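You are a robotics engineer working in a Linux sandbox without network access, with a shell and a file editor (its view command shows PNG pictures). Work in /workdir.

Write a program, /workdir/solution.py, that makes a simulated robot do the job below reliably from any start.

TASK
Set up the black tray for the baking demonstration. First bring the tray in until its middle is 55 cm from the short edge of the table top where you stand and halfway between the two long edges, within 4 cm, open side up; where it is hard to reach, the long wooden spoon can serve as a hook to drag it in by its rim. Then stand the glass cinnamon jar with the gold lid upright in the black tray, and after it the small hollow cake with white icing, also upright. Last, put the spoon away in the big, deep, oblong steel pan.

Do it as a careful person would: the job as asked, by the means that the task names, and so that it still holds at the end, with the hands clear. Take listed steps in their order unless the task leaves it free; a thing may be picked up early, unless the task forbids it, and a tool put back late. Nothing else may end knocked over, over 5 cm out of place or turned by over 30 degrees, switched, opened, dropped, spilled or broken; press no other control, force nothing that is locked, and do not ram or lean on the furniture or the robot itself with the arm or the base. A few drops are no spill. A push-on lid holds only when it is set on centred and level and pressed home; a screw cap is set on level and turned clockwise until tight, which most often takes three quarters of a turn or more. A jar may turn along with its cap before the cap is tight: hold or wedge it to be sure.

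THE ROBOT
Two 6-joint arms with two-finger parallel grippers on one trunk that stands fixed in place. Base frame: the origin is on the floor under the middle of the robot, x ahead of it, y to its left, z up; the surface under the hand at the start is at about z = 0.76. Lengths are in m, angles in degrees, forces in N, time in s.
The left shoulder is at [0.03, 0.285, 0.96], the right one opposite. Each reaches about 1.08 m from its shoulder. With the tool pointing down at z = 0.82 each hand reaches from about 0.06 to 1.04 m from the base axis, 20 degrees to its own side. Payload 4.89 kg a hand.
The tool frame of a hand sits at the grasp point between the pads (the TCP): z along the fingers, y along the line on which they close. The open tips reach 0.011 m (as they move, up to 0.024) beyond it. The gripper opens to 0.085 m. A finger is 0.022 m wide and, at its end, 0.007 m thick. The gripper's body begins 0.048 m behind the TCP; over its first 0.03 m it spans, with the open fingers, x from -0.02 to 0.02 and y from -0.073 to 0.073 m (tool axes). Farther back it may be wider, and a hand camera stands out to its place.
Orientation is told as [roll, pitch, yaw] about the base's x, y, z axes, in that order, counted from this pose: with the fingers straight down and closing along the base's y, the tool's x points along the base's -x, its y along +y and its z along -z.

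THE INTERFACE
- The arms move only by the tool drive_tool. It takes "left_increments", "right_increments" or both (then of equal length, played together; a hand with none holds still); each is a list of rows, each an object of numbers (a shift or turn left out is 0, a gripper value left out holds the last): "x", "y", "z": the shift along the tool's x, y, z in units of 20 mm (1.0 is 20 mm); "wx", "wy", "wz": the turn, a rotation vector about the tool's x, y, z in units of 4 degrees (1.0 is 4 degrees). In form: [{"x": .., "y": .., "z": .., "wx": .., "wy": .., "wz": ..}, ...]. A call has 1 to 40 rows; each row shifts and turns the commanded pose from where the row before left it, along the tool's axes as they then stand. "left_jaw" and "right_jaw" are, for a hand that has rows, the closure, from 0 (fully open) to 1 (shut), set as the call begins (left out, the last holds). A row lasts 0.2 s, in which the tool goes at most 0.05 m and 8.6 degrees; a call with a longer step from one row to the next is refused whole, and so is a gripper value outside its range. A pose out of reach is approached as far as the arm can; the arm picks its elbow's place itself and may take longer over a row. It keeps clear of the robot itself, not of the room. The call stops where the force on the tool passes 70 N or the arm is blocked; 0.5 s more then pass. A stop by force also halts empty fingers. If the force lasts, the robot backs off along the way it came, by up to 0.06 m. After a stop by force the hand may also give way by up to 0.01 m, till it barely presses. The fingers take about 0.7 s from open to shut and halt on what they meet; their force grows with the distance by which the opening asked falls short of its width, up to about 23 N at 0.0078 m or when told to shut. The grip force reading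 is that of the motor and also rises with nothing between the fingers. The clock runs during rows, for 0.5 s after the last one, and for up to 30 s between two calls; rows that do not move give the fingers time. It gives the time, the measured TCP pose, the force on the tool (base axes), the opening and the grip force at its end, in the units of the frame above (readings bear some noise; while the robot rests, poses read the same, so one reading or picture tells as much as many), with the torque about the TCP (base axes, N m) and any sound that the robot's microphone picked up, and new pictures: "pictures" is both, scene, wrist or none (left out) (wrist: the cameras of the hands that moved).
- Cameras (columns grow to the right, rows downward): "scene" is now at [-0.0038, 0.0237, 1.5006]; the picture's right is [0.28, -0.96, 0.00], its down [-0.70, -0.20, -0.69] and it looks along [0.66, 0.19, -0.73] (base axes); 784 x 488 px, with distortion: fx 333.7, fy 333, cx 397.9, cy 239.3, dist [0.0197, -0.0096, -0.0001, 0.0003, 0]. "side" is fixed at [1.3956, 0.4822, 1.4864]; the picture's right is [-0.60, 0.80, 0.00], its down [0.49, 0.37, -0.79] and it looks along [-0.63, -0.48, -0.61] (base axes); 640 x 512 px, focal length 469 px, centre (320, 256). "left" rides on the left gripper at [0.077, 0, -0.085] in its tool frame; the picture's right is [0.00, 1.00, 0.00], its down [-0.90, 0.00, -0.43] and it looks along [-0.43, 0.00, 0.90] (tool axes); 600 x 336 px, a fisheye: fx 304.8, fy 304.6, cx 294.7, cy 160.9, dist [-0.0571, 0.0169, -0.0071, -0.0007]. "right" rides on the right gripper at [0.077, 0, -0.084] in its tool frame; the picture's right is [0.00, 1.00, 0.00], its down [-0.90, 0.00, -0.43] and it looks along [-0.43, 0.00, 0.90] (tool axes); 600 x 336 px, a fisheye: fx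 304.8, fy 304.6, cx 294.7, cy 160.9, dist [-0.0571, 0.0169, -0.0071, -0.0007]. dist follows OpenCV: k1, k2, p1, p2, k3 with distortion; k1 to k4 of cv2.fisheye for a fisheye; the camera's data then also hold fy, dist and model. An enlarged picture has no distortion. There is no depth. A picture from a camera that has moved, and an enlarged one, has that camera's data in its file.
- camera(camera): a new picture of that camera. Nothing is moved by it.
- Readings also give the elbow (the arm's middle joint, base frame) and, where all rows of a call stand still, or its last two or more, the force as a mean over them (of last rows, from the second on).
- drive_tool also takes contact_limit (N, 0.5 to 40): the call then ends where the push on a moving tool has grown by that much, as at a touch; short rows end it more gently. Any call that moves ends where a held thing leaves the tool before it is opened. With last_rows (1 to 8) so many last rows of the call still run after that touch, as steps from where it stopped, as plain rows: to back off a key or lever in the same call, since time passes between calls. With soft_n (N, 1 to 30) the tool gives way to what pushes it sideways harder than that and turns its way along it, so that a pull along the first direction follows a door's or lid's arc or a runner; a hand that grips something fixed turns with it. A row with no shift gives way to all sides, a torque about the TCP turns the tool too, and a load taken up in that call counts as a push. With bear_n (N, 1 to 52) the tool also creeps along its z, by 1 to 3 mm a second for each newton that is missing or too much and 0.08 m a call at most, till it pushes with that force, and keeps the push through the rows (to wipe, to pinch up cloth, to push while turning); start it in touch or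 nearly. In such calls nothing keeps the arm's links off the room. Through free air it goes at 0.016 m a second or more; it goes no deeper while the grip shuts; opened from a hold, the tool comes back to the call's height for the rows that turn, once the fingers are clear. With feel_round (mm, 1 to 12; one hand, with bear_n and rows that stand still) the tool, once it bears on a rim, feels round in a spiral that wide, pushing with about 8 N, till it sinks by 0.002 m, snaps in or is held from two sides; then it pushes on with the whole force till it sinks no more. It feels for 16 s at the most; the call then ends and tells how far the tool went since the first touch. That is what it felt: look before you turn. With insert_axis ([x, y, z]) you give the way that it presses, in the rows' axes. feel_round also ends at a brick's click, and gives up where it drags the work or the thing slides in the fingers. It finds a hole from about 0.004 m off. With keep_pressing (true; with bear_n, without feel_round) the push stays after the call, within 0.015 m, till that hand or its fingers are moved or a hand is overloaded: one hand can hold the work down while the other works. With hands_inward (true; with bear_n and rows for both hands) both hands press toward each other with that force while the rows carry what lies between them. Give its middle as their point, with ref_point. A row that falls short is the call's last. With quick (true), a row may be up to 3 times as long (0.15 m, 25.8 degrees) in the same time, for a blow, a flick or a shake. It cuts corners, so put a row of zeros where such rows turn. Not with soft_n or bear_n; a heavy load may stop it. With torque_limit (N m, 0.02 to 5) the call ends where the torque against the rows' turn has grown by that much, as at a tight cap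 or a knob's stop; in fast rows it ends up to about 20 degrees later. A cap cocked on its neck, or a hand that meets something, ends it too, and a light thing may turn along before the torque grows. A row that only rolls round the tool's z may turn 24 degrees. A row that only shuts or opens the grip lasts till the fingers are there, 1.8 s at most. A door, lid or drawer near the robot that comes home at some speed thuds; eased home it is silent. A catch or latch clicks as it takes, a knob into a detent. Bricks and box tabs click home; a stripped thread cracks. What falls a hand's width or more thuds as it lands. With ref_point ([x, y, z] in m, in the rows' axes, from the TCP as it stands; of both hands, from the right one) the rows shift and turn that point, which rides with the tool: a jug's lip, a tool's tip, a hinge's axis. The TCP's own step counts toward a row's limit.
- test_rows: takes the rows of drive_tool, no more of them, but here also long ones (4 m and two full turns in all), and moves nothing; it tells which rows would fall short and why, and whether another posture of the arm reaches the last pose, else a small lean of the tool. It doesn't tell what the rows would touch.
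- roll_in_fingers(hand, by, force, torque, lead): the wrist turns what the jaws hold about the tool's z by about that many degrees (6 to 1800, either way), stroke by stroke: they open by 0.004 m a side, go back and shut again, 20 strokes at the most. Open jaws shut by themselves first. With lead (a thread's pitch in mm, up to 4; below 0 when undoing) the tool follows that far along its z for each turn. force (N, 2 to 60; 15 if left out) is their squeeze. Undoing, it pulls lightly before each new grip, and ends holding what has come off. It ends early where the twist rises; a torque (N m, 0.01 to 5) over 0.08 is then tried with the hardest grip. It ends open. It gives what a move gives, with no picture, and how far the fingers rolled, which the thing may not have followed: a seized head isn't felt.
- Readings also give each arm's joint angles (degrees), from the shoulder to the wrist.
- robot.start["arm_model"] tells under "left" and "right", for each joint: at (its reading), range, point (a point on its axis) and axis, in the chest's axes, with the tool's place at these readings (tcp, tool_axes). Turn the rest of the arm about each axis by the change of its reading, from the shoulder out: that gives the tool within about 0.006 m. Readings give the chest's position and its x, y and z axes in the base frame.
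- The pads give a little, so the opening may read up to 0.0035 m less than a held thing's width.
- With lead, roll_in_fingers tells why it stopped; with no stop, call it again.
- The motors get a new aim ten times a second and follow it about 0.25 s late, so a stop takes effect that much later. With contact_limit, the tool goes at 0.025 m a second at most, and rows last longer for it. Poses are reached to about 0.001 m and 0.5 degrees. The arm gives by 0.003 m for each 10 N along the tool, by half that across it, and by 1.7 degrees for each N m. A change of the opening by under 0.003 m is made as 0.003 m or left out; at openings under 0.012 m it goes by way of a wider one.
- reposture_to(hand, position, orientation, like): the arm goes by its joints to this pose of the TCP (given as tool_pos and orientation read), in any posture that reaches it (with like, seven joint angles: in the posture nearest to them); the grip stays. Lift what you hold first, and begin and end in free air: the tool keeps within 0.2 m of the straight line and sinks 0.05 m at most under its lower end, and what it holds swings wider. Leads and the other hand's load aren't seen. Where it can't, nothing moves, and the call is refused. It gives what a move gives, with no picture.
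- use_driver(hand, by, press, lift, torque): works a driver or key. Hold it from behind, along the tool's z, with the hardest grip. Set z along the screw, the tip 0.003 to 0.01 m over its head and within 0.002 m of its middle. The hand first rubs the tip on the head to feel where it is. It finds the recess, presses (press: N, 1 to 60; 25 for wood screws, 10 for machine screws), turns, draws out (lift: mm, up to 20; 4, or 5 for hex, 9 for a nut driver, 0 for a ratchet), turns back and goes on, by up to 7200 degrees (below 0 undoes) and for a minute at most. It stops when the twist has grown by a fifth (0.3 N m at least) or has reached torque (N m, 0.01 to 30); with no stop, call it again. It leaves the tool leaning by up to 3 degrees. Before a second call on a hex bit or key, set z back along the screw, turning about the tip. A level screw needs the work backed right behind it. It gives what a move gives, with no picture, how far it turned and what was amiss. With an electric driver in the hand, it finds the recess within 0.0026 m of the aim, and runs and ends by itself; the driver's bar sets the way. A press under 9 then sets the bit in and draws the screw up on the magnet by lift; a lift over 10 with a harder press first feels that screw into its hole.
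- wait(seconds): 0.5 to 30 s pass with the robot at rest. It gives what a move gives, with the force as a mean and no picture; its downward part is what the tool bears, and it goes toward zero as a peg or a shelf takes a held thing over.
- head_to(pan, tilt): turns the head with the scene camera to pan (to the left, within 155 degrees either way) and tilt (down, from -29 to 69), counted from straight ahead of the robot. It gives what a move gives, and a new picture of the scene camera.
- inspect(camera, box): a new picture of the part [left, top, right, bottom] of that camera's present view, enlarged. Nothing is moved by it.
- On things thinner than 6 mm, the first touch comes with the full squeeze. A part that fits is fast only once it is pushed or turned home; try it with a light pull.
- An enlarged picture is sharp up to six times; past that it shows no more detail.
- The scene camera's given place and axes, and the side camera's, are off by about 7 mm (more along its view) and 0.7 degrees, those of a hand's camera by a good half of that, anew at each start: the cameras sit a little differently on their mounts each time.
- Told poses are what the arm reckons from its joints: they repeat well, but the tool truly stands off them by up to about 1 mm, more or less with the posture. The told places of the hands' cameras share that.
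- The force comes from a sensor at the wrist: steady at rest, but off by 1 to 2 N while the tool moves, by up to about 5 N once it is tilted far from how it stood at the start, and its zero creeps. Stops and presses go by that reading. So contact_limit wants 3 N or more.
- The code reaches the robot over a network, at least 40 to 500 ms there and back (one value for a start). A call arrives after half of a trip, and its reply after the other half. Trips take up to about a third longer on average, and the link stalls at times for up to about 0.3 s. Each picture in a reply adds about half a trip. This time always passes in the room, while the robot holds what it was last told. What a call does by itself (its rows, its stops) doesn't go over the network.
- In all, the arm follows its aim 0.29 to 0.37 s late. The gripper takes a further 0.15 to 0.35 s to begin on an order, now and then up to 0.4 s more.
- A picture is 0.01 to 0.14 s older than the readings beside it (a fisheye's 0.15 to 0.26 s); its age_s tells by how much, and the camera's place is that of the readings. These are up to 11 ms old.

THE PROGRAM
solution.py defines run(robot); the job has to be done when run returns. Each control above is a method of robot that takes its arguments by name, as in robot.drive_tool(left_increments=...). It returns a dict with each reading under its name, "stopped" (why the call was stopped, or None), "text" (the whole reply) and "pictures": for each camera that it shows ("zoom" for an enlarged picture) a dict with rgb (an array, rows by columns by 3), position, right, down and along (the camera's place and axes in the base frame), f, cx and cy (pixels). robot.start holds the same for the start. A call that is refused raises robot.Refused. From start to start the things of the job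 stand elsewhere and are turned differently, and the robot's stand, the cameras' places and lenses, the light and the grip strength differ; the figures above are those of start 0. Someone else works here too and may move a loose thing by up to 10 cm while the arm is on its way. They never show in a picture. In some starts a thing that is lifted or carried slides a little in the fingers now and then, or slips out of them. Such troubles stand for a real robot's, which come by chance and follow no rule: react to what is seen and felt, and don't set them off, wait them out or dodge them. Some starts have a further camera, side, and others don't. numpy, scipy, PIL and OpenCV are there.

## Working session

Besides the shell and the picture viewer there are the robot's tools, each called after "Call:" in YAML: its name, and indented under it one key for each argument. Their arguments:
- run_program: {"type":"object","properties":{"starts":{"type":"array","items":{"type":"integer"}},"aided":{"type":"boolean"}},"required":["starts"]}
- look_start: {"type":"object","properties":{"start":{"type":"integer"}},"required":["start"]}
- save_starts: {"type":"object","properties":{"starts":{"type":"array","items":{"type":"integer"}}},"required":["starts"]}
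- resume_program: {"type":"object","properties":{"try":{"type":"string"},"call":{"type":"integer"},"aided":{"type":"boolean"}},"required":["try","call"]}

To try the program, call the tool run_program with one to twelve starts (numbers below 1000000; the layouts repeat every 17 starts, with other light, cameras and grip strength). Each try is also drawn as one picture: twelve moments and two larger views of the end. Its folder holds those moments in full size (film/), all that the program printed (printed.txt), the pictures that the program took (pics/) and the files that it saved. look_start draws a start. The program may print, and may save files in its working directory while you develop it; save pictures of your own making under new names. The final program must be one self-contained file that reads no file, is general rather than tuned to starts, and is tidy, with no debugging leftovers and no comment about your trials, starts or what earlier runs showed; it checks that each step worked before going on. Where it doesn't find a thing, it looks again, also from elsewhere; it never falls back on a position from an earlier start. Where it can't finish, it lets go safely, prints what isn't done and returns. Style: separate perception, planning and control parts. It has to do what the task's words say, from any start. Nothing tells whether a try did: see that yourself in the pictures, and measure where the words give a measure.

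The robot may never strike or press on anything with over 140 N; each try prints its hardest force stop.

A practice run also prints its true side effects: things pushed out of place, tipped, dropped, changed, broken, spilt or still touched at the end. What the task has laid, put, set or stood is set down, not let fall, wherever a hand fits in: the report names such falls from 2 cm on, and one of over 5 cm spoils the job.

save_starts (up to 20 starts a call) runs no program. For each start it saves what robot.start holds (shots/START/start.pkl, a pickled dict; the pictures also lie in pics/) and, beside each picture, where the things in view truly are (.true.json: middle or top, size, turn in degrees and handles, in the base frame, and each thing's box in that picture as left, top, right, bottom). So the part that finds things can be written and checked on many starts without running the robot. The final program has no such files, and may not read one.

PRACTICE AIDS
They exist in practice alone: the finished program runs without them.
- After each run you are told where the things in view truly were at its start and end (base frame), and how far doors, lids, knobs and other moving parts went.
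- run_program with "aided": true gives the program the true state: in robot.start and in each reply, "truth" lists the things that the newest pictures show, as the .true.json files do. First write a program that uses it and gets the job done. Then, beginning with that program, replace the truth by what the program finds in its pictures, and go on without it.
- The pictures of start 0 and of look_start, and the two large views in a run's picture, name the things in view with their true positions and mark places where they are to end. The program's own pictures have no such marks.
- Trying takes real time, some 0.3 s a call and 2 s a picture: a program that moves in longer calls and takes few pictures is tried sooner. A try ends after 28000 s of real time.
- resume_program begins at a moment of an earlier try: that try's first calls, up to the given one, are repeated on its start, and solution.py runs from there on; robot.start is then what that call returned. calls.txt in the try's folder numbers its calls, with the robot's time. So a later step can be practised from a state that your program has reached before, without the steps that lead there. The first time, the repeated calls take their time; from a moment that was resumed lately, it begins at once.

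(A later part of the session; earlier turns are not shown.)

```bash
cd /workdir && ls && cat build.sh && wc -l dev/*.py solution.py
```

```text
build.sh
dev
geo.py
mk5.sh
pics
runs
shots
solution.py
start0
util.py
#!/bin/bash
cd /workdir/dev
if [ "$1" = final ]; then cat base.py perception.py planning.py control.py job.py > ../solution.py
else cat base.py perception.py planning.py control.py job.py proxy.py ${1:-trace}.py > ../solution.py; fi
python -c "import ast;ast.parse(open('/workdir/solution.py').read())" && wc -l ../solution.py
    80 dev/aid0.py
   149 dev/base.py
   199 dev/control.py
    11 dev/ds.py
    22 dev/e1.py
    52 dev/e2.py
    16 dev/e3.py
     7 dev/e4.py
    41 dev/e5.py
    50 dev/e6.py
    46 dev/e7.py
    61 dev/h.py
   295 dev/job.py
    94 dev/job0.py
   115 dev/p1.py
   285 dev/perception.py
   346 dev/planning.py
    22 dev/proxy.py
    26 dev/t_plan.py
    24 dev/t_plan2.py
    37 dev/trace.py
    15 dev/unused_lying.py
    40 dev/xlib.py
  1333 solution.py
  3366 total
```

```bash
cd /workdir && cat dev/base.py dev/perception.py
```

```text
"""Set up the black tray for the baking demonstration.

The tray is drawn in by its rim, the cinnamon jar and the iced cake are stood in it,
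and the wooden spoon is laid in the deep steel pan.

Parts: geometry, perception (pictures to poses), planning (poses to paths),
control (paths to robot calls) and the job itself. Lengths are in m and angles in degrees.
A pose is a 4 x 4 matrix in the base frame.
"""
from collections import namedtuple
from contextlib import suppress
from functools import partial
from itertools import combinations, islice, product

import cv2
import numpy as np
from scipy.optimize import least_squares
from scipy.spatial.transform import Rotation

# ======================================================================================
# The things and their geometry
# ======================================================================================

TABLE_Z = 0.76
TABLE_WIDTH = 0.66
TRAY_GOAL = 0.55            # from the near short edge, on the table's middle line
UP = np.array([0.0, 0.0, 1.0])

# Each thing is a rounded rectangle drawn up along its z; its origin is the middle of its foot.
# 'floor' is the height of the inner floor of a thing that is open at the top.
Shape = namedtuple("Shape", "length width height corner floor")
SHAPES = {
    "tray": Shape(0.297, 0.217, 0.060, 0.012, 0.004),
    "jar": Shape(0.064, 0.064, 0.095, 0.032, None),
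    "cake": Shape(0.058, 0.058, 0.085, 0.029, None),
    "spoon": Shape(0.299, 0.048, 0.016, 0.020, None),     # its x points to the bowl
    "pan": Shape(0.259, 0.194, 0.104, 0.006, 0.007),
    "tub": Shape(0.130, 0.130, 0.069, 0.030, None),
}
WALL = 0.004


def make_pose(position, axes=np.eye(3)):
    position, axes = np.asarray(position, float), np.asarray(axes, float)
    pose = np.zeros(np.broadcast_shapes(position.shape[:-1], axes.shape[:-2]) + (4, 4))
    pose[..., :3, :3], pose[..., :3, 3], pose[..., 3, 3] = axes, position, 1.0
    return pose


def direction(heading):
    heading = np.radians(heading)
    return np.stack([np.cos(heading), np.sin(heading), np.zeros_like(heading)], -1)


def level_pose(x, y, z=TABLE_Z, yaw=0.0):
    """The pose of something that stands upright."""
    yaw = np.asarray(yaw, float)
    ahead = direction(yaw)
    axes = np.stack([ahead, direction(yaw + 90), np.broadcast_to(UP, ahead.shape)], -1)
    return make_pose(np.stack(np.broadcast_arrays(x, y, z), -1), axes)


def tool_pose(position, heading, tilt):
    """Fingers closing level and across the heading, leaning towards it by tilt from straight down."""
    heading, tilt = np.broadcast_arrays(np.asarray(heading, float), np.radians(tilt))
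    z = np.sin(tilt)[..., None] * direction(heading) - np.cos(tilt)[..., None] * UP
    y = direction(heading + 90)
    return make_pose(position, np.stack([np.cross(y, z), y, z], -1))


def inverse(pose):
    axes = np.swapaxes(pose[..., :3, :3], -1, -2)
    return make_pose(-np.einsum("...ij,...j->...i", axes, pose[..., :3, 3]), axes)


def apply(pose, points):
    """Points (..., n, 3) given in the pose's frame, in the base frame."""
    return np.asarray(points, float) @ np.swapaxes(pose[..., :3, :3], -1, -2) + pose[..., None, :3, 3]


def shifted(pose, shift):
    return make_pose(pose[..., :3, 3] + shift, pose[..., :3, :3])


def backed(pose, distance):
    """A tool pose drawn back along its fingers."""
    return shifted(pose, -distance * pose[..., :3, 2])


def place_of(pose):
    return pose[..., :3, 3]


def middle_of(name, pose):
    return place_of(pose) + pose[..., :3, 2] * SHAPES[name].height / 2


def yaw_of(pose):
    return np.degrees(np.arctan2(pose[..., 1, 0], pose[..., 0, 0]))


def wrap(angle, period=360.0):
    return (angle + period / 2) % period - period / 2


def gap(a, b):
    """The level distance between two poses."""
    return float(np.linalg.norm(place_of(a)[:2] - place_of(b)[:2]))


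def turn_between(a, b):
    """The rotation vector, in a's axes and in radians, that turns pose a into pose b."""
    return Rotation.from_matrix(a[:3, :3].T @ b[:3, :3]).as_rotvec()


def between(a, b, fractions):
    """Poses on the straight way from a to b."""
    fractions = np.asarray(fractions, float)[:, None]
    turns = Rotation.from_rotvec(fractions * turn_between(a, b)).as_matrix()
    return make_pose(place_of(a) + fractions * (place_of(b) - place_of(a)), a[:3, :3] @ turns)


def grid(*axes):
    """All combinations of the given values, as one flat array per axis."""
    return [a.ravel() for a in np.meshgrid(*axes, indexing="ij")]


def outline_distance(shape, xy):
    """Signed distance of points from a shape's outline, seen along its z."""
    q = np.abs(xy) - np.array([shape.length, shape.width]) / 2 + shape.corner
    return np.linalg.norm(np.maximum(q, 0), axis=-1) + np.minimum(q.max(-1), 0) - shape.corner


def outline(shape, z, spacing=0.01, inset=0.0):
    """Points round a shape's outline at a height, and their outward normals, in its own frame."""
    half = np.array([shape.length, shape.width]) / 2 - shape.corner
    radius = shape.corner - inset
    corners = [half * signs for signs in ((1, 1), (-1, 1), (-1, -1), (1, -1))]
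    centres, headings = [], []
    for k, corner in enumerate(corners):
        n = max(1, round(abs(radius) * np.pi / 2 / spacing))
        centres += [corner] * n
        headings += list(90 * k + 90 * (np.arange(n) + 0.5) / n)
        side = corners[(k + 1) % 4] - corner
        n = round(np.linalg.norm(side) / spacing)
        centres += [corner + side * (i + 0.5) / n for i in range(n)]
        headings += [90 * k + 90] * n
    normals = direction(np.array(headings, float))
    return np.column_stack([centres, np.full(len(centres), z)]) + radius * normals, normals


# ======================================================================================
# Perception
# ======================================================================================

class Picture:
    """A picture and its camera: turns points in the room into pixels, and pixels into rays."""

    def __init__(self, shot, mount=np.eye(4)):
        axes = Rotation.from_matrix(np.column_stack([shot["right"], shot["down"], shot["along"]])).as_matrix()
        self.told_pose = make_pose(shot["position"], axes)
        self.pose = self.told_pose @ mount
        self.focal = np.array([shot["f"], shot.get("fy", shot["f"])])
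        self.centre = np.array([shot["cx"], shot["cy"]])
        k = shot.get("dist", np.zeros(5))
        if shot.get("model") == "fisheye":
            self.angles = a = np.linspace(0, np.radians(60), 200)
            self.radii = a * (1 + k[0] * a ** 2 + k[1] * a ** 4 + k[2] * a ** 6 + k[3] * a ** 8)
        else:
            self.angles = np.linspace(0, np.radians(58), 200)
            r = np.tan(self.angles)
            self.radii = r * (1 + k[0] * r ** 2 + k[1] * r ** 4 + k[4] * r ** 6)
        self.rgb = np.asarray(shot["rgb"], np.float32)
        self.tones = tones_of(self.rgb)
        self.clear = np.ones(self.rgb.shape[:2], np.float32)

    def pixels(self, points):
        local = (points - place_of(self.pose)) @ self.pose[:3, :3]
        off_axis = np.hypot(local[..., 0], local[..., 1]) + 1e-9
        radius = np.interp(np.arctan2(off_axis, local[..., 2]), self.angles, self.radii, right=9.0)
        return local[..., :2] * (radius / off_axis)[..., None] * self.focal + self.centre

    def on_table(self, pixels, mount):
        """Where the pixels' rays meet the table, if the camera sits so on its mount."""
        pose = self.told_pose @ mount
        xy = (pixels - self.centre) / self.focal
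        radius = np.linalg.norm(xy, axis=-1, keepdims=True) + 1e-9
        angle = np.interp(radius, self.radii, self.angles)
        rays = np.concatenate([xy / radius * np.sin(angle), np.cos(angle)], -1) @ pose[:3, :3].T
        return place_of(pose) + rays * ((TABLE_Z - pose[2, 3]) / rays[:, 2:])

    def pixel_size(self, point):
        return np.linalg.norm(point - place_of(self.pose)) / self.focal[0]

    def sample(self, image, points):
        """An image's values where the points show, and whether they are in clear view."""
        pixels = self.pixels(points).astype(np.float32).reshape(-1, points.shape[-2], 2)
        values = cv2.remap(image, pixels, None, cv2.INTER_LINEAR, borderMode=cv2.BORDER_REPLICATE)
        clear = cv2.remap(self.clear, pixels, None, cv2.INTER_NEAREST)
        return values.reshape(points.shape[:-1]), clear.reshape(points.shape[:-1])

    def hide(self, points):
        """Leaves the area that the points span out of what is looked at."""
        pixels = np.clip(self.pixels(points), -500, 1500).astype(np.int32)
        cv2.fillConvexPoly(self.clear, cv2.convexHull(pixels), 0.0)

    def hide_thing(self, name, pose):
        parts = [edge[2:4] for edge in LOOKS[name].edges] if name == "spoon" else [outline(SHAPES[name], 0.0)]
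        for points, normals in parts:
            foot = (points + 0.004 * normals) * (1, 1, 0)
            self.hide(apply(pose, np.vstack([foot - 0.004 * UP, foot + (SHAPES[name].height + 0.004) * UP])))

    def hide_fingers(self, tool, opening):
        pad = opening / 2
        tip = list(product((-0.014, 0.014), (pad - 0.003, pad + 0.014), (-0.04, 0.021 - pad / 5)))
        links = list(product((-0.02, 0.021), (pad - 0.003, pad + 0.032), (-0.06, -0.024 - pad / 6)))
        for part, side in product((tip, links + [(0.021, 0.065, pad / 4 - 0.06)]), (-1, 1)):
            self.hide(apply(tool, np.array(part) * (1, side, 1)))


def tones_of(rgb):
    """Maps of the shades that tell the things apart, scaled so that a faint edge is a step of 1."""
    pixels = rgb[::4, ::4].reshape(-1, 3)
    greys = pixels[(pixels.min(1) > 0.72 * pixels.max(1)) & (pixels[:, 1] > 70) & (pixels.max(1) < 250)]
    cast = np.median(greys / greys[:, 1:2], 0) if len(greys) > 200 else np.ones(3, np.float32)
    rgb = rgb / cast
    red, green, blue = np.moveaxis(rgb, -1, 0)
    tan = np.maximum(green - blue - 0.35 * (red - green), 0) / 8
    return {"dark": np.log(275 / ((red + green + blue) / 3 + 20)) / 0.2,
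            "pale": np.maximum(2 * rgb.min(-1) - rgb.max(-1), 0) / 20,
            "tan": tan,
            "gold": tan * np.maximum(green / 130, 1) ** 2}      # a glare takes most of its colour away


def level_grid(frame, xs, ys, height=0.0):
    """A grid of points (rows along ys, columns along xs) at a height in a frame."""
    x, y = np.meshgrid(xs, ys)
    return apply(frame, np.stack([x, y, np.full(x.shape, height)], -1))


def peak_offset(before, at, after):
    """Where a parabola through three evenly spaced values has its top, in steps from the middle one."""
    return 0.5 * (after - before) / np.maximum(2 * at - before - after, 1e-6)


# ---- how the hand cameras sit ----

def matching_speckles(first, second, table, step=0.001, patch=16, search=30):
    """Pairs of pixels that show the same spot of the table top in two pictures."""
    points = level_grid(table, np.arange(-0.04, 0.7, step), np.arange(-0.37, 0.37, step))
    views, clear = zip(*(p.sample(p.tones["dark"], points) for p in (first, second)))
    views = [view - cv2.GaussianBlur(view, (0, 0), 5) for view in views]
    shared = cv2.erode(clear[0] * clear[1], np.ones((41, 41)))
    reach, pairs = patch + search, []
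    for row, column in product(*(range(reach, size - reach, 25) for size in shared.shape)):
        if shared[row, column]:
            likeness = cv2.matchTemplate(views[1][row - reach:row + reach + 1, column - reach:column + reach + 1],
                                         views[0][row - patch:row + patch + 1, column - patch:column + patch + 1],
                                         cv2.TM_CCOEFF_NORMED)
            _, best, _, (x, y) = cv2.minMaxLoc(likeness)
            if best > 0.6 and 0 < min(x, y) and max(x, y) < 2 * search:
                shift = (x - search + peak_offset(*likeness[y, x - 1:x + 2]),
                         y - search + peak_offset(*likeness[y - 1:y + 2, x]))
                pairs.append([points[row, column], points[row, column] + step * table[:3, :2] @ shift])
    pairs = np.reshape(pairs, (-1, 2, 3))
    return first.pixels(pairs[:, 0]), second.pixels(pairs[:, 1])


def find_mount(pictures, table):
    """How a hand camera truly sits on its mount: so that its pictures agree on the table's speckles."""
    matches = [(a, b, *matching_speckles(a, b, table)) for a, b in combinations(pictures, 2)]

    def mount(errors):          # in units of what is usual
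        return make_pose(0.004 * errors[:3], Rotation.from_rotvec(0.4 * errors[3:], degrees=True).as_matrix())

    def apart(errors):          # in mm
        return 1000 * np.concatenate([a.on_table(in_a, mount(errors)) - b.on_table(in_b, mount(errors))
                                      for a, b, in_a, in_b in matches])[:, :2]

    errors = np.zeros(6)
    for tolerance in (20.0, 5.0, 2.0, 1.0, 1.0):      # matches on things that stand on the table drop out
        trust = 0.4 / (1 + (apart(errors) ** 2).sum(1, keepdims=True) / tolerance ** 2)
        errors = least_squares(lambda e: np.append(trust * apart(e), e), errors).x
    return mount(errors)


# ---- how the things look ----

# A level edge of a thing; its normals point to the side that has less of the tone. The edges of a wall's
# face have a facing: their normals point towards the camera (1) or away (-1), offset from the wall's middle.
Edge = namedtuple("Edge", "tone weight points normals facing offset", defaults=(0, 0.0))
# Level points at which a thing shows at least so much of a tone.
Patch = namedtuple("Patch", "tone least points")
# step: the grain of a wide search; period: the turn after which the thing looks the same (0: any);
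# sure: the score from which a match counts.
Look = namedtuple("Look", "edges patch step period sure")
Sighting = namedtuple("Sighting", "pose score share")       # share: how much of the edges was in view


def oval(x, half_length, half_width, z):
    ring = direction(np.arange(0, 360, 2.0))
    normals = ring / (half_length, half_width, 1)
    return ring * (half_length, half_width, 0) + (x, 0, z), normals / np.linalg.norm(normals, axis=1, keepdims=True)


def lines(*segments):
    """Straight edges ((x, y), (x, y), z), each with its normal to the right."""
    points, normals = [], []
    for a, b, z in segments:
        along = np.subtract(b, a)
        n = int(np.linalg.norm(along) / 0.001)
        points.append(np.linspace((*a, z), (*b, z), n))
        normals.append(np.tile((along[1], -along[0], 0) / np.linalg.norm(along), (n, 1)))
    return np.vstack(points), np.vstack(normals)


def rim(name, z, inset=0.0):
    return outline(SHAPES[name], z, 0.001, inset)


SIDE = TABLE_WIDTH / 2
LOOKS = {
    "table": Look([Edge("pale", 0.6, *lines(((0, -SIDE), (1.0, -SIDE), 0), ((1.0, SIDE), (0, SIDE), 0))),
                   Edge("pale", 0.4, *lines(((0, SIDE), (0, -SIDE), 0)))],
                  Patch("pale", 2.0, lines(*(((x, -0.3), (x, 0.3), 0) for x in (0.012, 0.39)))[0]),
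                  0.012, 360, 0.35),
    "tray": Look([Edge("dark", 0.6, *rim("tray", 0.059, 0.002), -1, 0.002),
                  Edge("dark", 0.4, *rim("tray", 0.005, 0.002), 1, 0.002)],
                 Patch("dark", 4.5, rim("tray", 0.05, 0.008)[0]), 0.008, 180, 0.40),
    "jar": Look([Edge("gold", 1.0, *oval(0, 0.0267, 0.0267, 0.095))],
                Patch("gold", 2.5, oval(0, 0.017, 0.017, 0.095)[0]), 0.003, 0, 0.50),
    "cake": Look([Edge("dark", 0.75, *oval(0, 0.0223, 0.0223, 0.085)),
                  Edge("pale", 0.25, *oval(0, 0.029, 0.029, 0.082))],
                 Patch("dark", 3.5, oval(0, 0.015, 0.015, 0.085)[0]), 0.003, 0, 0.43),
    "spoon": Look([Edge("tan", 0.5, *oval(0.108, 0.042, 0.024, 0.013)),
                   Edge("tan", 0.5, *lines(((-0.147, -0.005), (0.06, -0.005), 0.006),
                                           ((0.06, 0.005), (-0.147, 0.005), 0.006)))],
                  Patch("tan", 2.0, oval(0.108, 0.025, 0.012, 0.01)[0]), 0.004, 360, 0.37),
    "pan": Look([Edge("dark", 0.6, *rim("pan", 0.104, 0.001), -1, -0.002),
                 Edge("dark", 0.4, *rim("pan", 0.007, 0.002), 1, 0.002)],
                Patch("pale", 5.0, oval(0, 0.08, 0.05, 0.007)[0]), 0.005, 180, 0.36),
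    "tub": Look([Edge("pale", 1.0, *rim("tub", 0.066))],
                Patch("pale", 6.0, rim("tub", 0.066, 0.02)[0]), 0.005, 90, 0.35),
}


# ---- finding them ----

def level_view(picture, tone, points, step):
    """A tone as it shows at the points of a level grid, and which of them are in clear view."""
    grain = step / picture.pixel_size(points.mean((0, 1)))
    view, clear = picture.sample(cv2.GaussianBlur(picture.tones[tone], (0, 0), 0.4 * grain), points)
    view = cv2.GaussianBlur(view * clear, (0, 0), 0.8) / (cv2.GaussianBlur(clear, (0, 0), 0.8) + 1e-6)
    return view, cv2.erode(clear, np.ones((3, 3)))[..., None]


def evidence(pictures, mark, points, step):
    """What the pictures hold at the points of a level grid for an edge, or against a patch.

    For an edge that is the way in which its tone falls off, with a length below 1.
    """
    total, seen = 0.0, 0.0
    for picture in pictures:
        view, clear = level_view(picture, mark.tone, points, step)
        if isinstance(mark, Edge):
            fall = -2.5 * np.stack(np.gradient(view)[::-1], -1)
            total += clear * fall / (np.linalg.norm(fall, axis=-1, keepdims=True) + 1)
        else:
            total += clear * np.clip(2 * (view[..., None] / mark.least - 1), -1, 0)
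        seen += clear
    return (total / np.maximum(seen, 1)).astype(np.float32)


def stencil(mark, yaw, camera, step, half):
    """An edge or patch, turned by yaw and spread on a grid that reaches half (x, y) steps from its origin."""
    turn = level_pose(0, 0, 0, yaw)[:2, :2]
    places, values = mark.points[:, :2] @ turn.T, np.ones((len(mark.points), 1))
    if isinstance(mark, Edge):
        normals = mark.normals[:, :2] @ turn.T
        if mark.facing:
            normals *= mark.facing * np.sign(((camera - places) * normals).sum(1, keepdims=True))
        places, values = places + mark.offset * normals, mark.weight * normals
    places = places / step + half
    image = np.zeros((2 * half[1] + 1, 2 * half[0] + 1, values.shape[1]), np.float32)
    for corner in product((0, 1), repeat=2):
        cell = np.floor(places).astype(int) + corner
        np.add.at(image, (cell[:, 1], cell[:, 0]), values * (1 - np.abs(places - cell)).prod(1)[:, None])
    return image / len(places)


def match(pictures, marks, around, reach, step, yaws, count=1):
    """The poses within reach (x, y) of a pose, in its plane, at which the marks fit best, with their scores."""
    cells = np.ceil(np.multiply(reach, (1 / step, 1 / step))).astype(int)
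    scores = np.zeros((len(yaws), 2 * cells[1] + 1, 2 * cells[0] + 1), np.float32)
    camera = place_of(inverse(around) @ pictures[0].pose)[:2]
    for mark in marks:
        half = np.abs(apply(level_pose(0, 0, 0, yaws), mark.points[::5])).max((0, 1))[:2]
        half = np.ceil((half + 0.008) / step).astype(int) + 1
        points = level_grid(around, *(step * np.arange(-n, n + 1) for n in cells + half), mark.points[0, 2])
        field = evidence(pictures, mark, points, step)
        scores += [cv2.matchTemplate(field, stencil(mark, yaw, camera, step, half), cv2.TM_CCORR) for yaw in yaws]
    padded, found = np.pad(scores, 1, mode="edge"), []
    for _ in range(count):
        k, row, column = np.unravel_index(np.argmax(scores), scores.shape)
        near = padded[k:k + 3, row:row + 3, column:column + 3]
        yaw = np.interp(k + peak_offset(*near[:, 1, 1]), np.arange(len(yaws)), yaws)
        x, y = step * (np.clip([peak_offset(*near[1, 1]), peak_offset(*near[1, :, 1])], -1, 1) + (column, row) - cells)
        found.append((around @ level_pose(x, y, 0, yaw), float(near[1, 1, 1])))
        scores[:, max(row - 3, 0):row + 4, max(column - 3, 0):column + 4] = -1
    return found


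def share_in_view(pictures, look, pose):
    shares = [np.max([p.sample(p.clear, apply(pose, edge.points))[1] for p in pictures], 0).mean()
              for edge in look.edges]
    return np.average(shares, weights=[edge.weight for edge in look.edges])


def find(pictures, look, around, reach, turn=180.0):
    """Searches within reach (x, y) and turn of a pose, first coarsely and then finely."""
    radius = max(np.abs(edge.points[:, :2]).max() for edge in look.edges)

    def yaws(step, turn):
        turn = min(turn, look.period / 2)
        return np.linspace(-turn, turn, 2 * int(np.ceil(np.radians(turn) * radius / step / 1.6)) + 1)

    marks = look.edges + [look.patch]
    rough = match(pictures, marks, around, reach, look.step, yaws(look.step, turn), count=3)
    fine = max(look.step / 5, 0.8 * min(p.pixel_size(place_of(rough[0][0])) for p in pictures))
    slack = np.degrees(1.5 * look.step / radius)
    pose, score = max((match(pictures, marks, pose, 1.5 * look.step, fine, yaws(fine, slack))[0]
                       for pose, score in rough if score > rough[0][1] - 0.12), key=lambda found: found[1])
    share = share_in_view(pictures, look, pose)
    return Sighting(pose, score / max(share, 0.15), share)
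```

```bash
cd /workdir && cat dev/planning.py
```

```text
# ======================================================================================
# Planning
# ======================================================================================

OPEN = 0.085                # the widest opening of the fingers
OPENINGS = {"tray": 0.044, "jar": OPEN, "cake": OPEN, "spoon": 0.03}     # with which each thing is approached
GRIP_DEPTHS = {"jar": 0.038, "cake": 0.028}     # below the top
THROAT = 0.044              # how far behind the TCP a thing may reach between the fingers
APPROACH = 0.10             # how far back from a grip the hand waits and looks
CAMERA_IN_TOOL = np.array([0.077, 0.0, -0.085])
CAMERA_LOOKS = np.array([-0.43, 0.0, 0.903])
LEAST_ROOM = 0.004          # no plan passes closer than this to anything
AMPLE_ROOM = 0.03


def hand_spheres(opening):
    """Spheres (x, y, z, radius in the tool frame) that cover wrist, gripper and hand camera."""
    spheres = [(0, 0, z, 0.047) for z in (-0.27, -0.23, -0.19, -0.15)]
    spheres += [(0, 0, -0.118, 0.042), (0, 0, -0.09, 0.036), (0, 0, -0.068, 0.02)]
    spheres += [(0.08, 0, -0.095, 0.028), (0.05, 0, -0.115, 0.025)]
    for side in (-1, 1):
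        pad = opening / 2 + 0.005
        spheres += [(0, side * pad, z, 0.009) for z in (0.008, -0.008)]
        spheres += [(0, side * (pad + 0.007), -0.026, 0.012), (0, side * (0.024 + 0.3 * opening), -0.046, 0.016),
                    (0, side * (0.04 + 0.18 * opening), -0.066, 0.02), (0, side * 0.035, -0.088, 0.024)]
    return np.array(spheres)


def cover_points(name):
    """Points on a thing's surface, in its own frame, for keeping it clear of others."""
    shape = SHAPES[name]
    return np.vstack([outline(shape, z, 0.02)[0] for z in (0.0, shape.height / 2, shape.height)])


def distance_to(name, pose, points):
    """Signed distance of points from a thing; an open thing counts with its walls only."""
    shape = SHAPES[name]
    local = (points - place_of(pose)) @ pose[:3, :3]
    across = outline_distance(shape, local[..., :2])
    if shape.floor:
        across = np.abs(across + WALL / 2) - WALL / 2
    along = np.abs(local[..., 2] - shape.height / 2) - shape.height / 2
    return np.hypot(np.maximum(across, 0), np.maximum(along, 0)) + np.minimum(np.maximum(across, along), 0)


def room_from(things, points, radii=0.0):
    """The least free room between spheres (..., n, 3) and the given things."""
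    room = np.full(points.shape[:-2], np.inf)
    for name, pose in things.items():
        room = np.minimum(room, (distance_to(name, pose, points) - radii).min(-1))
    return room


def without(things, *names):
    return {name: pose for name, pose in things.items() if name not in names}


class Arm:
    """Kinematics of one arm. The left one is worked out as the mirror image of a right one."""

    JOINTS = [0, 1, 3, 4, 5, 6]     # those of the seven readings that move

    def __init__(self, side, start):
        model = start["arm_model"][side]
        self.side = side
        self.mirror = np.array([1.0, -1.0 if side == "left" else 1.0, 1.0])
        points = (np.array(model["point"]) + start["chest position"]) * self.mirror
        tcp = (np.array(model["tcp"]) + start["chest position"]) * self.mirror
        across = direction(model["at"][0] + 90.0)
        in_plane = points - np.outer(points @ across, across)
        self.base = points[0]
        self.upper = np.linalg.norm(in_plane[3] - in_plane[1])
        self.fore = np.linalg.norm(in_plane[4] - in_plane[3])
        self.wrist = abs((points[6] - points[5]) @ (np.array(model["axis"][5]) * self.mirror))
        self.upper_offset = (points[1] - self.base) @ across
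        self.wrist_offset = (points[5] - self.base) @ across
        self.hand = (tcp - points[5]) @ (np.array(model["tool_axes"][2]) * self.mirror)
        self.limits = np.array(model["range"])[self.JOINTS] + [8.0, -8.0]
        self.limits[2, 0] = 6.0             # the elbow may come nearly straight
        self.limits[4] = 25.0, 155.0        # away from the wrist's singular postures

    def _links(self, joints):
        """Sideways axis, elbow, end of the forearm and wrist axis (mirrored frame)."""
        q = np.radians(joints)
        ahead, across = direction(joints[..., 0]), direction(joints[..., 0] + 90)

        def leaning(angle):
            return np.sin(angle)[..., None] * ahead + np.cos(angle)[..., None] * UP

        elbow = self.base + self.upper * leaning(q[..., 1])
        forearm_end = elbow + self.fore * leaning(q[..., 1] + q[..., 2])
        return across, elbow, forearm_end, leaning(q[..., 1] + q[..., 2] - q[..., 3] + np.pi / 2)

    def pose_at(self, joints):
        across, _, forearm_end, axis = self._links(joints)
        swing, roll = np.radians(joints[..., 4:5] - 90), np.radians(joints[..., 5:6])
        z = np.cos(swing) * np.cross(across, axis) - np.sin(swing) * across
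        x = -np.cos(roll) * axis - np.sin(roll) * np.cross(z, axis)
        tcp = forearm_end + self.wrist_offset * across + self.wrist * axis + self.hand * z
        x, z = x * self.mirror, z * self.mirror
        return make_pose(tcp * self.mirror, np.stack([x, np.cross(z, x), z], -1))

    def joints_for(self, poses):
        """Joint angles with the elbow up; a pose out of reach gets a straight elbow, beyond its limit."""
        x, z = poses[..., :3, 0] * self.mirror, poses[..., :3, 2] * self.mirror
        centre = place_of(poses) * self.mirror - self.hand * z - self.base
        radius = np.maximum(np.hypot(centre[..., 0], centre[..., 1]), self.wrist_offset)
        heading = np.degrees(np.arctan2(centre[..., 1], centre[..., 0]) - np.arcsin(self.wrist_offset / radius))
        ahead, across = direction(heading), direction(heading + 90)
        swing = -np.arcsin(np.clip((z * across).sum(-1), -1, 1))
        lean = np.arctan2((z * ahead).sum(-1), -z[..., 2])
        axis = np.cos(lean)[..., None] * ahead + np.sin(lean)[..., None] * UP
        end = centre - self.wrist * axis
        out, up = (end * ahead).sum(-1), end[..., 2]
        cosine = (out ** 2 + up ** 2 - self.upper ** 2 - self.fore ** 2) / (2 * self.upper * self.fore)
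        elbow = np.arccos(np.clip(cosine, -1, 1))
        shoulder = np.arctan2(out, up) - np.arctan2(self.fore * np.sin(elbow), self.upper + self.fore * np.cos(elbow))
        roll = np.arctan2(-(x * np.cross(z, axis)).sum(-1), -(x * axis).sum(-1))
        angles = np.degrees([shoulder, elbow, shoulder + elbow + lean, swing + np.pi / 2, roll])
        return np.stack([heading, *angles], -1)

    def spheres(self, joints, poses, opening):
        """Centres and radii of spheres that cover the arm from the elbow on."""
        across, elbow, end, axis = self._links(joints)
        links = [(elbow + k * self.upper_offset * across, 0.065) for k in (0.0, 0.5, 1.0)]
        links += [(elbow + k * (end - elbow), 0.05) for k in np.linspace(0.15, 1.0, 8)]
        links += [(end + k * self.wrist_offset * across, 0.05) for k in (-0.15, 0.35, 0.7)]
        links += [(end + self.wrist_offset * across + k * axis, 0.05) for k in (-0.025, 0.02, 0.06)]
        hand = hand_spheres(opening)
        centres = np.stack([centre for centre, _ in links], -2) * self.mirror
        return (np.concatenate([centres, apply(poses, hand[:, :3])], -2),
                np.concatenate([[radius for _, radius in links], hand[:, 3]]))

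    def merit(self, paths, things, opening):
        """How good each path (..., steps, 4, 4) is: 0 at best, minus infinity where it can't be done."""
        joints = self.joints_for(paths)
        slack = np.minimum(joints - self.limits[:, 0], self.limits[:, 1] - joints).min(-2)
        jump = np.abs(np.diff(joints, axis=-2)).max((-1, -2), initial=0.0)
        possible = (slack.min(-1) > 0) & (jump < 60)
        merit = np.full(possible.shape, -np.inf)
        centres, radii = self.spheres(joints[possible], paths[possible], opening)
        bulky = radii > 0.01                # the finger tips alone may come down to the table
        over_table = (centres[..., bulky, 2] - radii[bulky]).min(-1) - TABLE_Z
        room = np.minimum(room_from(things, centres, radii), over_table).min(-1)
        cramped = np.maximum(1 - room / AMPLE_ROOM, 0) ** 2
        strained = (np.maximum(1 - slack[possible] / [10, 10, 20, 10, 15, 10], 0) ** 2).sum(-1)
        merit[possible] = np.where(room > LEAST_ROOM, -3 * cramped - strained, -np.inf)
        return merit

    def rest_pose(self):
        """High at the arm's own side, out of the head camera's view of the table."""
        return self.pose_at(np.array([-28.0, -15.0, 100.0, 85.0, 90.0, 0.0]))

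    def free_way(self, start, goal, things, opening):
        """Legs (arrays of poses) through free air, even in the joints; by a raised posture if need be."""
        first, last = self.joints_for(start), self.joints_for(goal)

        def raised(joints):
            return np.array([joints[0], min(joints[1], 15.0), 85.0, min(joints[1], 15.0) + 85.0, 90.0, joints[5]])

        def leg(a, b):
            return a + np.linspace(0, 1, 41)[:, None] * (b - a)

        def room(joints):
            centres, radii = self.spheres(joints, self.pose_at(joints), opening)
            over_table = (centres[..., 2] - radii).min(-1) - TABLE_Z
            return np.minimum(room_from(things, centres, radii), over_table)

        wanted = min(AMPLE_ROOM, room(np.array([first, last])).min() - 0.002)
        ways = [[leg(first, last)], [leg(first, raised(first)), leg(raised(first), last)],
                [leg(first, raised(last)), leg(raised(last), last)],
                [leg(first, raised(first)), leg(raised(first), raised(last)), leg(raised(last), last)]]
        way = max(ways, key=lambda legs: min(wanted, *(room(joints).min() for joints in legs)))
        return [self.pose_at(joints) for joints in way]


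def approach_path(grips):
    """Poses from the waiting place in to each grip."""
    return np.stack([backed(grips, d) for d in np.linspace(APPROACH, 0, 5)], -3)


def turned_about(pose, pivot, shift, angle, fractions):
    """The path of a pose that is turned about an upright axis through pivot while it is shifted."""
    fractions = np.asarray(fractions, float)
    moved = pivot + fractions[:, None] * shift
    return level_pose(*moved.T, fractions * angle) @ shifted(pose, -pivot)


def plan_view(arm, target, things, now, distance=0.30, heading=None):
    """A tool pose from which the hand camera looks down on a point; returns (merit, pose)."""
    headings, tilts, ranges = grid(np.arange(-180, 180, 15.0), np.arange(-60, 31, 10.0),
                                   distance * np.array([0.85, 1.0, 1.2]))
    poses = tool_pose(np.zeros(3), headings, tilts)
    looks = poses[:, :3, :3] @ CAMERA_LOOKS
    poses = shifted(poses, target - ranges[:, None] * looks - poses[:, :3, :3] @ CAMERA_IN_TOOL)
    slant = np.degrees(np.arccos(-looks[:, 2]))
    merit = arm.merit(poses[:, None], things, OPEN) - (slant / 30) ** 2 - 3 * np.abs(ranges / distance - 1)
    merit -= np.abs(arm.joints_for(poses) - arm.joints_for(now)).max(-1) / 300
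    if heading is not None:
        merit -= np.abs(wrap(headings - heading)) / 20
    best = np.argmax(merit)
    return merit[best], poses[best]


Plan = namedtuple("Plan", "merit side grip target")     # target: where the thing is to end


def best_of(plans):
    return max((plan for plan in plans if plan and np.isfinite(plan.merit)),
               key=lambda plan: plan.merit, default=None)


def likeness(grips, others):
    """How nearly each grip is one of the others, from 0 to 1 for each."""
    return sum(np.exp(-(np.linalg.norm(place_of(grips) - place_of(other), axis=-1) / 0.015) ** 2
                      - 4 * ((grips - other)[:, :3, :3] ** 2).sum((1, 2))) for other in others)


def drag_path(tool, tray, target, steps=9):
    """The tool's path that slides the tray to the target pose."""
    return turned_about(tool, place_of(tray), place_of(target) - place_of(tray),
                        wrap(yaw_of(target) - yaw_of(tray)), np.linspace(0, 1, steps))


def rim_grips(tray):
    """Pinches of the tray's wall, and what each one costs."""
    shape = SHAPES["tray"]
    walls, along, flips, tilts = grid(np.arange(4), [-0.7, -0.35, 0.0, 0.35, 0.7], [0, 180],
                                      [-50.0, -35.0, -18.0, 0.0, 18.0, 35.0])
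    out = np.where(walls % 2, shape.width, shape.length) / 2 - WALL / 2
    along = along * np.where(walls % 2, shape.length, shape.width) / 2
    places = direction(90.0 * walls) * out[:, None] + direction(90.0 * walls + 90) * along[:, None]
    places[:, 2] = shape.height - 0.02 + np.abs(tilts) / 4000
    return tray @ tool_pose(places, 90.0 * walls + 90 + flips, tilts), np.abs(tilts) / 40 + np.abs(along) * 12


def plan_drag(arm, things, blocked, goal, riders):
    """Where to pinch the tray and how it is to stand at the goal point."""
    tray, others = things["tray"], without(things, "tray", *riders)
    grips, cost = rim_grips(tray)
    reach = arm.merit(approach_path(grips), things, OPENINGS["tray"]) - cost - 3 * likeness(grips, blocked)
    plans = []
    for turn in (0, -15, 15, -30, 30, -45, 45):
        target = level_pose(goal[0], goal[1], tray[2, 3], yaw_of(tray) + turn)
        room = room_from(others, apply(drag_path(tray, tray, target)[1:], cover_points("tray")))
        if room.min() < min(LEAST_ROOM, room_from(others, apply(tray, cover_points("tray")))):
            continue
        paths = drag_path(np.eye(4), tray, target) @ grips[:, None]
        paths = np.concatenate([paths, backed(paths[:, -1:], 0.06)], 1)
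        merit = reach + arm.merit(paths, others, OPENINGS["tray"]) - abs(turn) / 30
        merit -= 3 * max(1 - room[-1] / 0.05, 0) ** 2 + 3 * max(1 - room.min() / AMPLE_ROOM, 0) ** 2
        best = np.argmax(merit)
        plans.append(Plan(merit[best], arm.side, grips[best], target))
    return best_of(plans)


def body_grips(name, pose):
    """Grips across a standing jar or cake, and what each one costs; the short ones are for the limit of reach."""
    shape = SHAPES[name]
    headings, tilts, short = grid(np.arange(-180, 180, 7.5), [-66, -62, -58, -54, -48, -40, -28, -15, 0, 15, 28],
                                  [0.0, 0.008])
    lean = np.radians(np.abs(tilts))
    depths = np.minimum(GRIP_DEPTHS[name], (THROAT - shape.width / 2 * np.sin(lean)) / np.cos(lean))
    places = place_of(pose) + np.outer(shape.height - depths, UP)
    places -= (short * np.sign(tilts))[:, None] * direction(headings)
    return tool_pose(places, headings, tilts), np.abs(tilts) / 50 + short * 150


def spoon_grips(spoon):
    """Pinches of the handle near the spoon's balance point, with the hand camera towards the bowl."""
    along, tilts = grid([-0.05, -0.03, -0.01, 0.012, 0.03], [-30.0, -15.0, 0.0, 15.0])
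    grips = tool_pose(along[:, None] * direction(0.0), 180.0, tilts)
    lowest = 0.024 * np.cos(np.radians(tilts)) + 0.011 * np.abs(np.sin(np.radians(tilts)))
    return spoon @ shifted(grips, (lowest + 0.0015)[:, None] * UP), np.abs(tilts) / 15 + np.abs(along - 0.012) * 20


def tray_spots(tray, cake):
    """Upright poses on the tray's floor, well away from its walls, and what each one costs.

    While the cake is yet to come, the side nearest to it is kept free, so that its way is short and low.
    """
    x, y, yaws = grid([-0.08, -0.06, 0.06, 0.08], [-0.035, 0.0, 0.035], np.arange(-180, 180, 15.0))
    spots, cost = tray @ level_pose(x, y, SHAPES["tray"].floor, yaws), np.abs(y) * 8 + (np.abs(x) - 0.06) * 10
    if cake is not None:
        cost += np.sign(x) * np.tanh((inverse(tray) @ cake)[0, 3] / 0.05) * 0.5 + 0.5
    return spots, cost


def pan_spots(pan):
    """The spoon fits flat in the pan only from corner to corner."""
    yaws = np.array([35.5, -35.5, 144.5, -144.5])
    return pan @ level_pose(0.0, 0.0, SHAPES["pan"].floor, yaws), np.zeros(len(yaws))


def carry_legs(name, start, target, things):
    """A thing's way up, across and down: three arrays of its poses, no higher than they need be."""
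    centre = make_pose([0, 0, SHAPES[name].height / 2])
    points = cover_points(name)
    for lift in np.arange(0.085, 0.17, 0.02):
        level = TABLE_Z + lift + SHAPES[name].height / 2
        a, b = (shifted(pose @ centre, (level - middle_of(name, pose)[2]) * UP) for pose in (start, target))
        across = between(a, b, np.linspace(0, 1, 17)) @ inverse(centre)
        if room_from(things, apply(across, points)).min() > 0.02:
            break
    steps = np.linspace(0, 1, 5)
    return between(start, across[0], steps), across, between(across[-1], target, steps)


def plan_set_down(arm, name, held, tool, spots, things):
    """The best spot for a thing whose pose in the tool frame is held; returns (merit, spot)."""
    poses, cost = spots
    others, to_tool, opening = without(things, name), inverse(held), OPENINGS[name]
    tools = poses @ to_tool
    descents = np.stack([shifted(tools, rise * UP) for rise in (0.09, 0.06, 0.03, 0.0)], 1)
    merit = arm.merit(descents, others, opening) - cost
    if name != "spoon":
        room = room_from(others, apply(poses, cover_points(name)))
        merit -= np.where(room > 0.012, 3 * np.maximum(1 - room / 0.04, 0) ** 2, np.inf)
    merit -= np.abs(arm.joints_for(tools) - arm.joints_for(tool)).max(-1) / 150
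    best = -np.inf, None
    for i in np.argsort(-merit)[:6]:
        if merit[i] > best[0]:
            path = np.concatenate(carry_legs(name, tool @ held, poses[i], others)) @ to_tool
            total = merit[i] + arm.merit(path[None], others, opening)[0] / 2
            best = max(best, (total, poses[i]), key=lambda pair: pair[0])
    return best


def plan_transfer(arm, things, blocked, name, spots):
    """How to grip a thing so that it can be set down at one of the spots."""
    pose = things[name]
    grips, cost = spoon_grips(pose) if name == "spoon" else body_grips(name, pose)
    merit = arm.merit(approach_path(grips), without(things, name), OPENINGS[name]) - cost - 3 * likeness(grips, blocked)
    merit -= np.abs(arm.joints_for(grips)[:, 5]) / 400
    best, tried = None, {}
    for i in np.argsort(-merit):
        if not merit[i] > (best.merit + 0.3 if best else -np.inf):
            break
        kind = round(grips[i, 2, 0], 2), arm.joints_for(grips[i])[5] > 0
        tried[kind] = tried.get(kind, 0) + 1
        if tried[kind] <= 3:
            after, spot = plan_set_down(arm, name, inverse(grips[i]) @ pose, grips[i], spots, things)
            best = best_of([best, Plan(merit[i] + after, arm.side, grips[i], spot)])
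    return best
```

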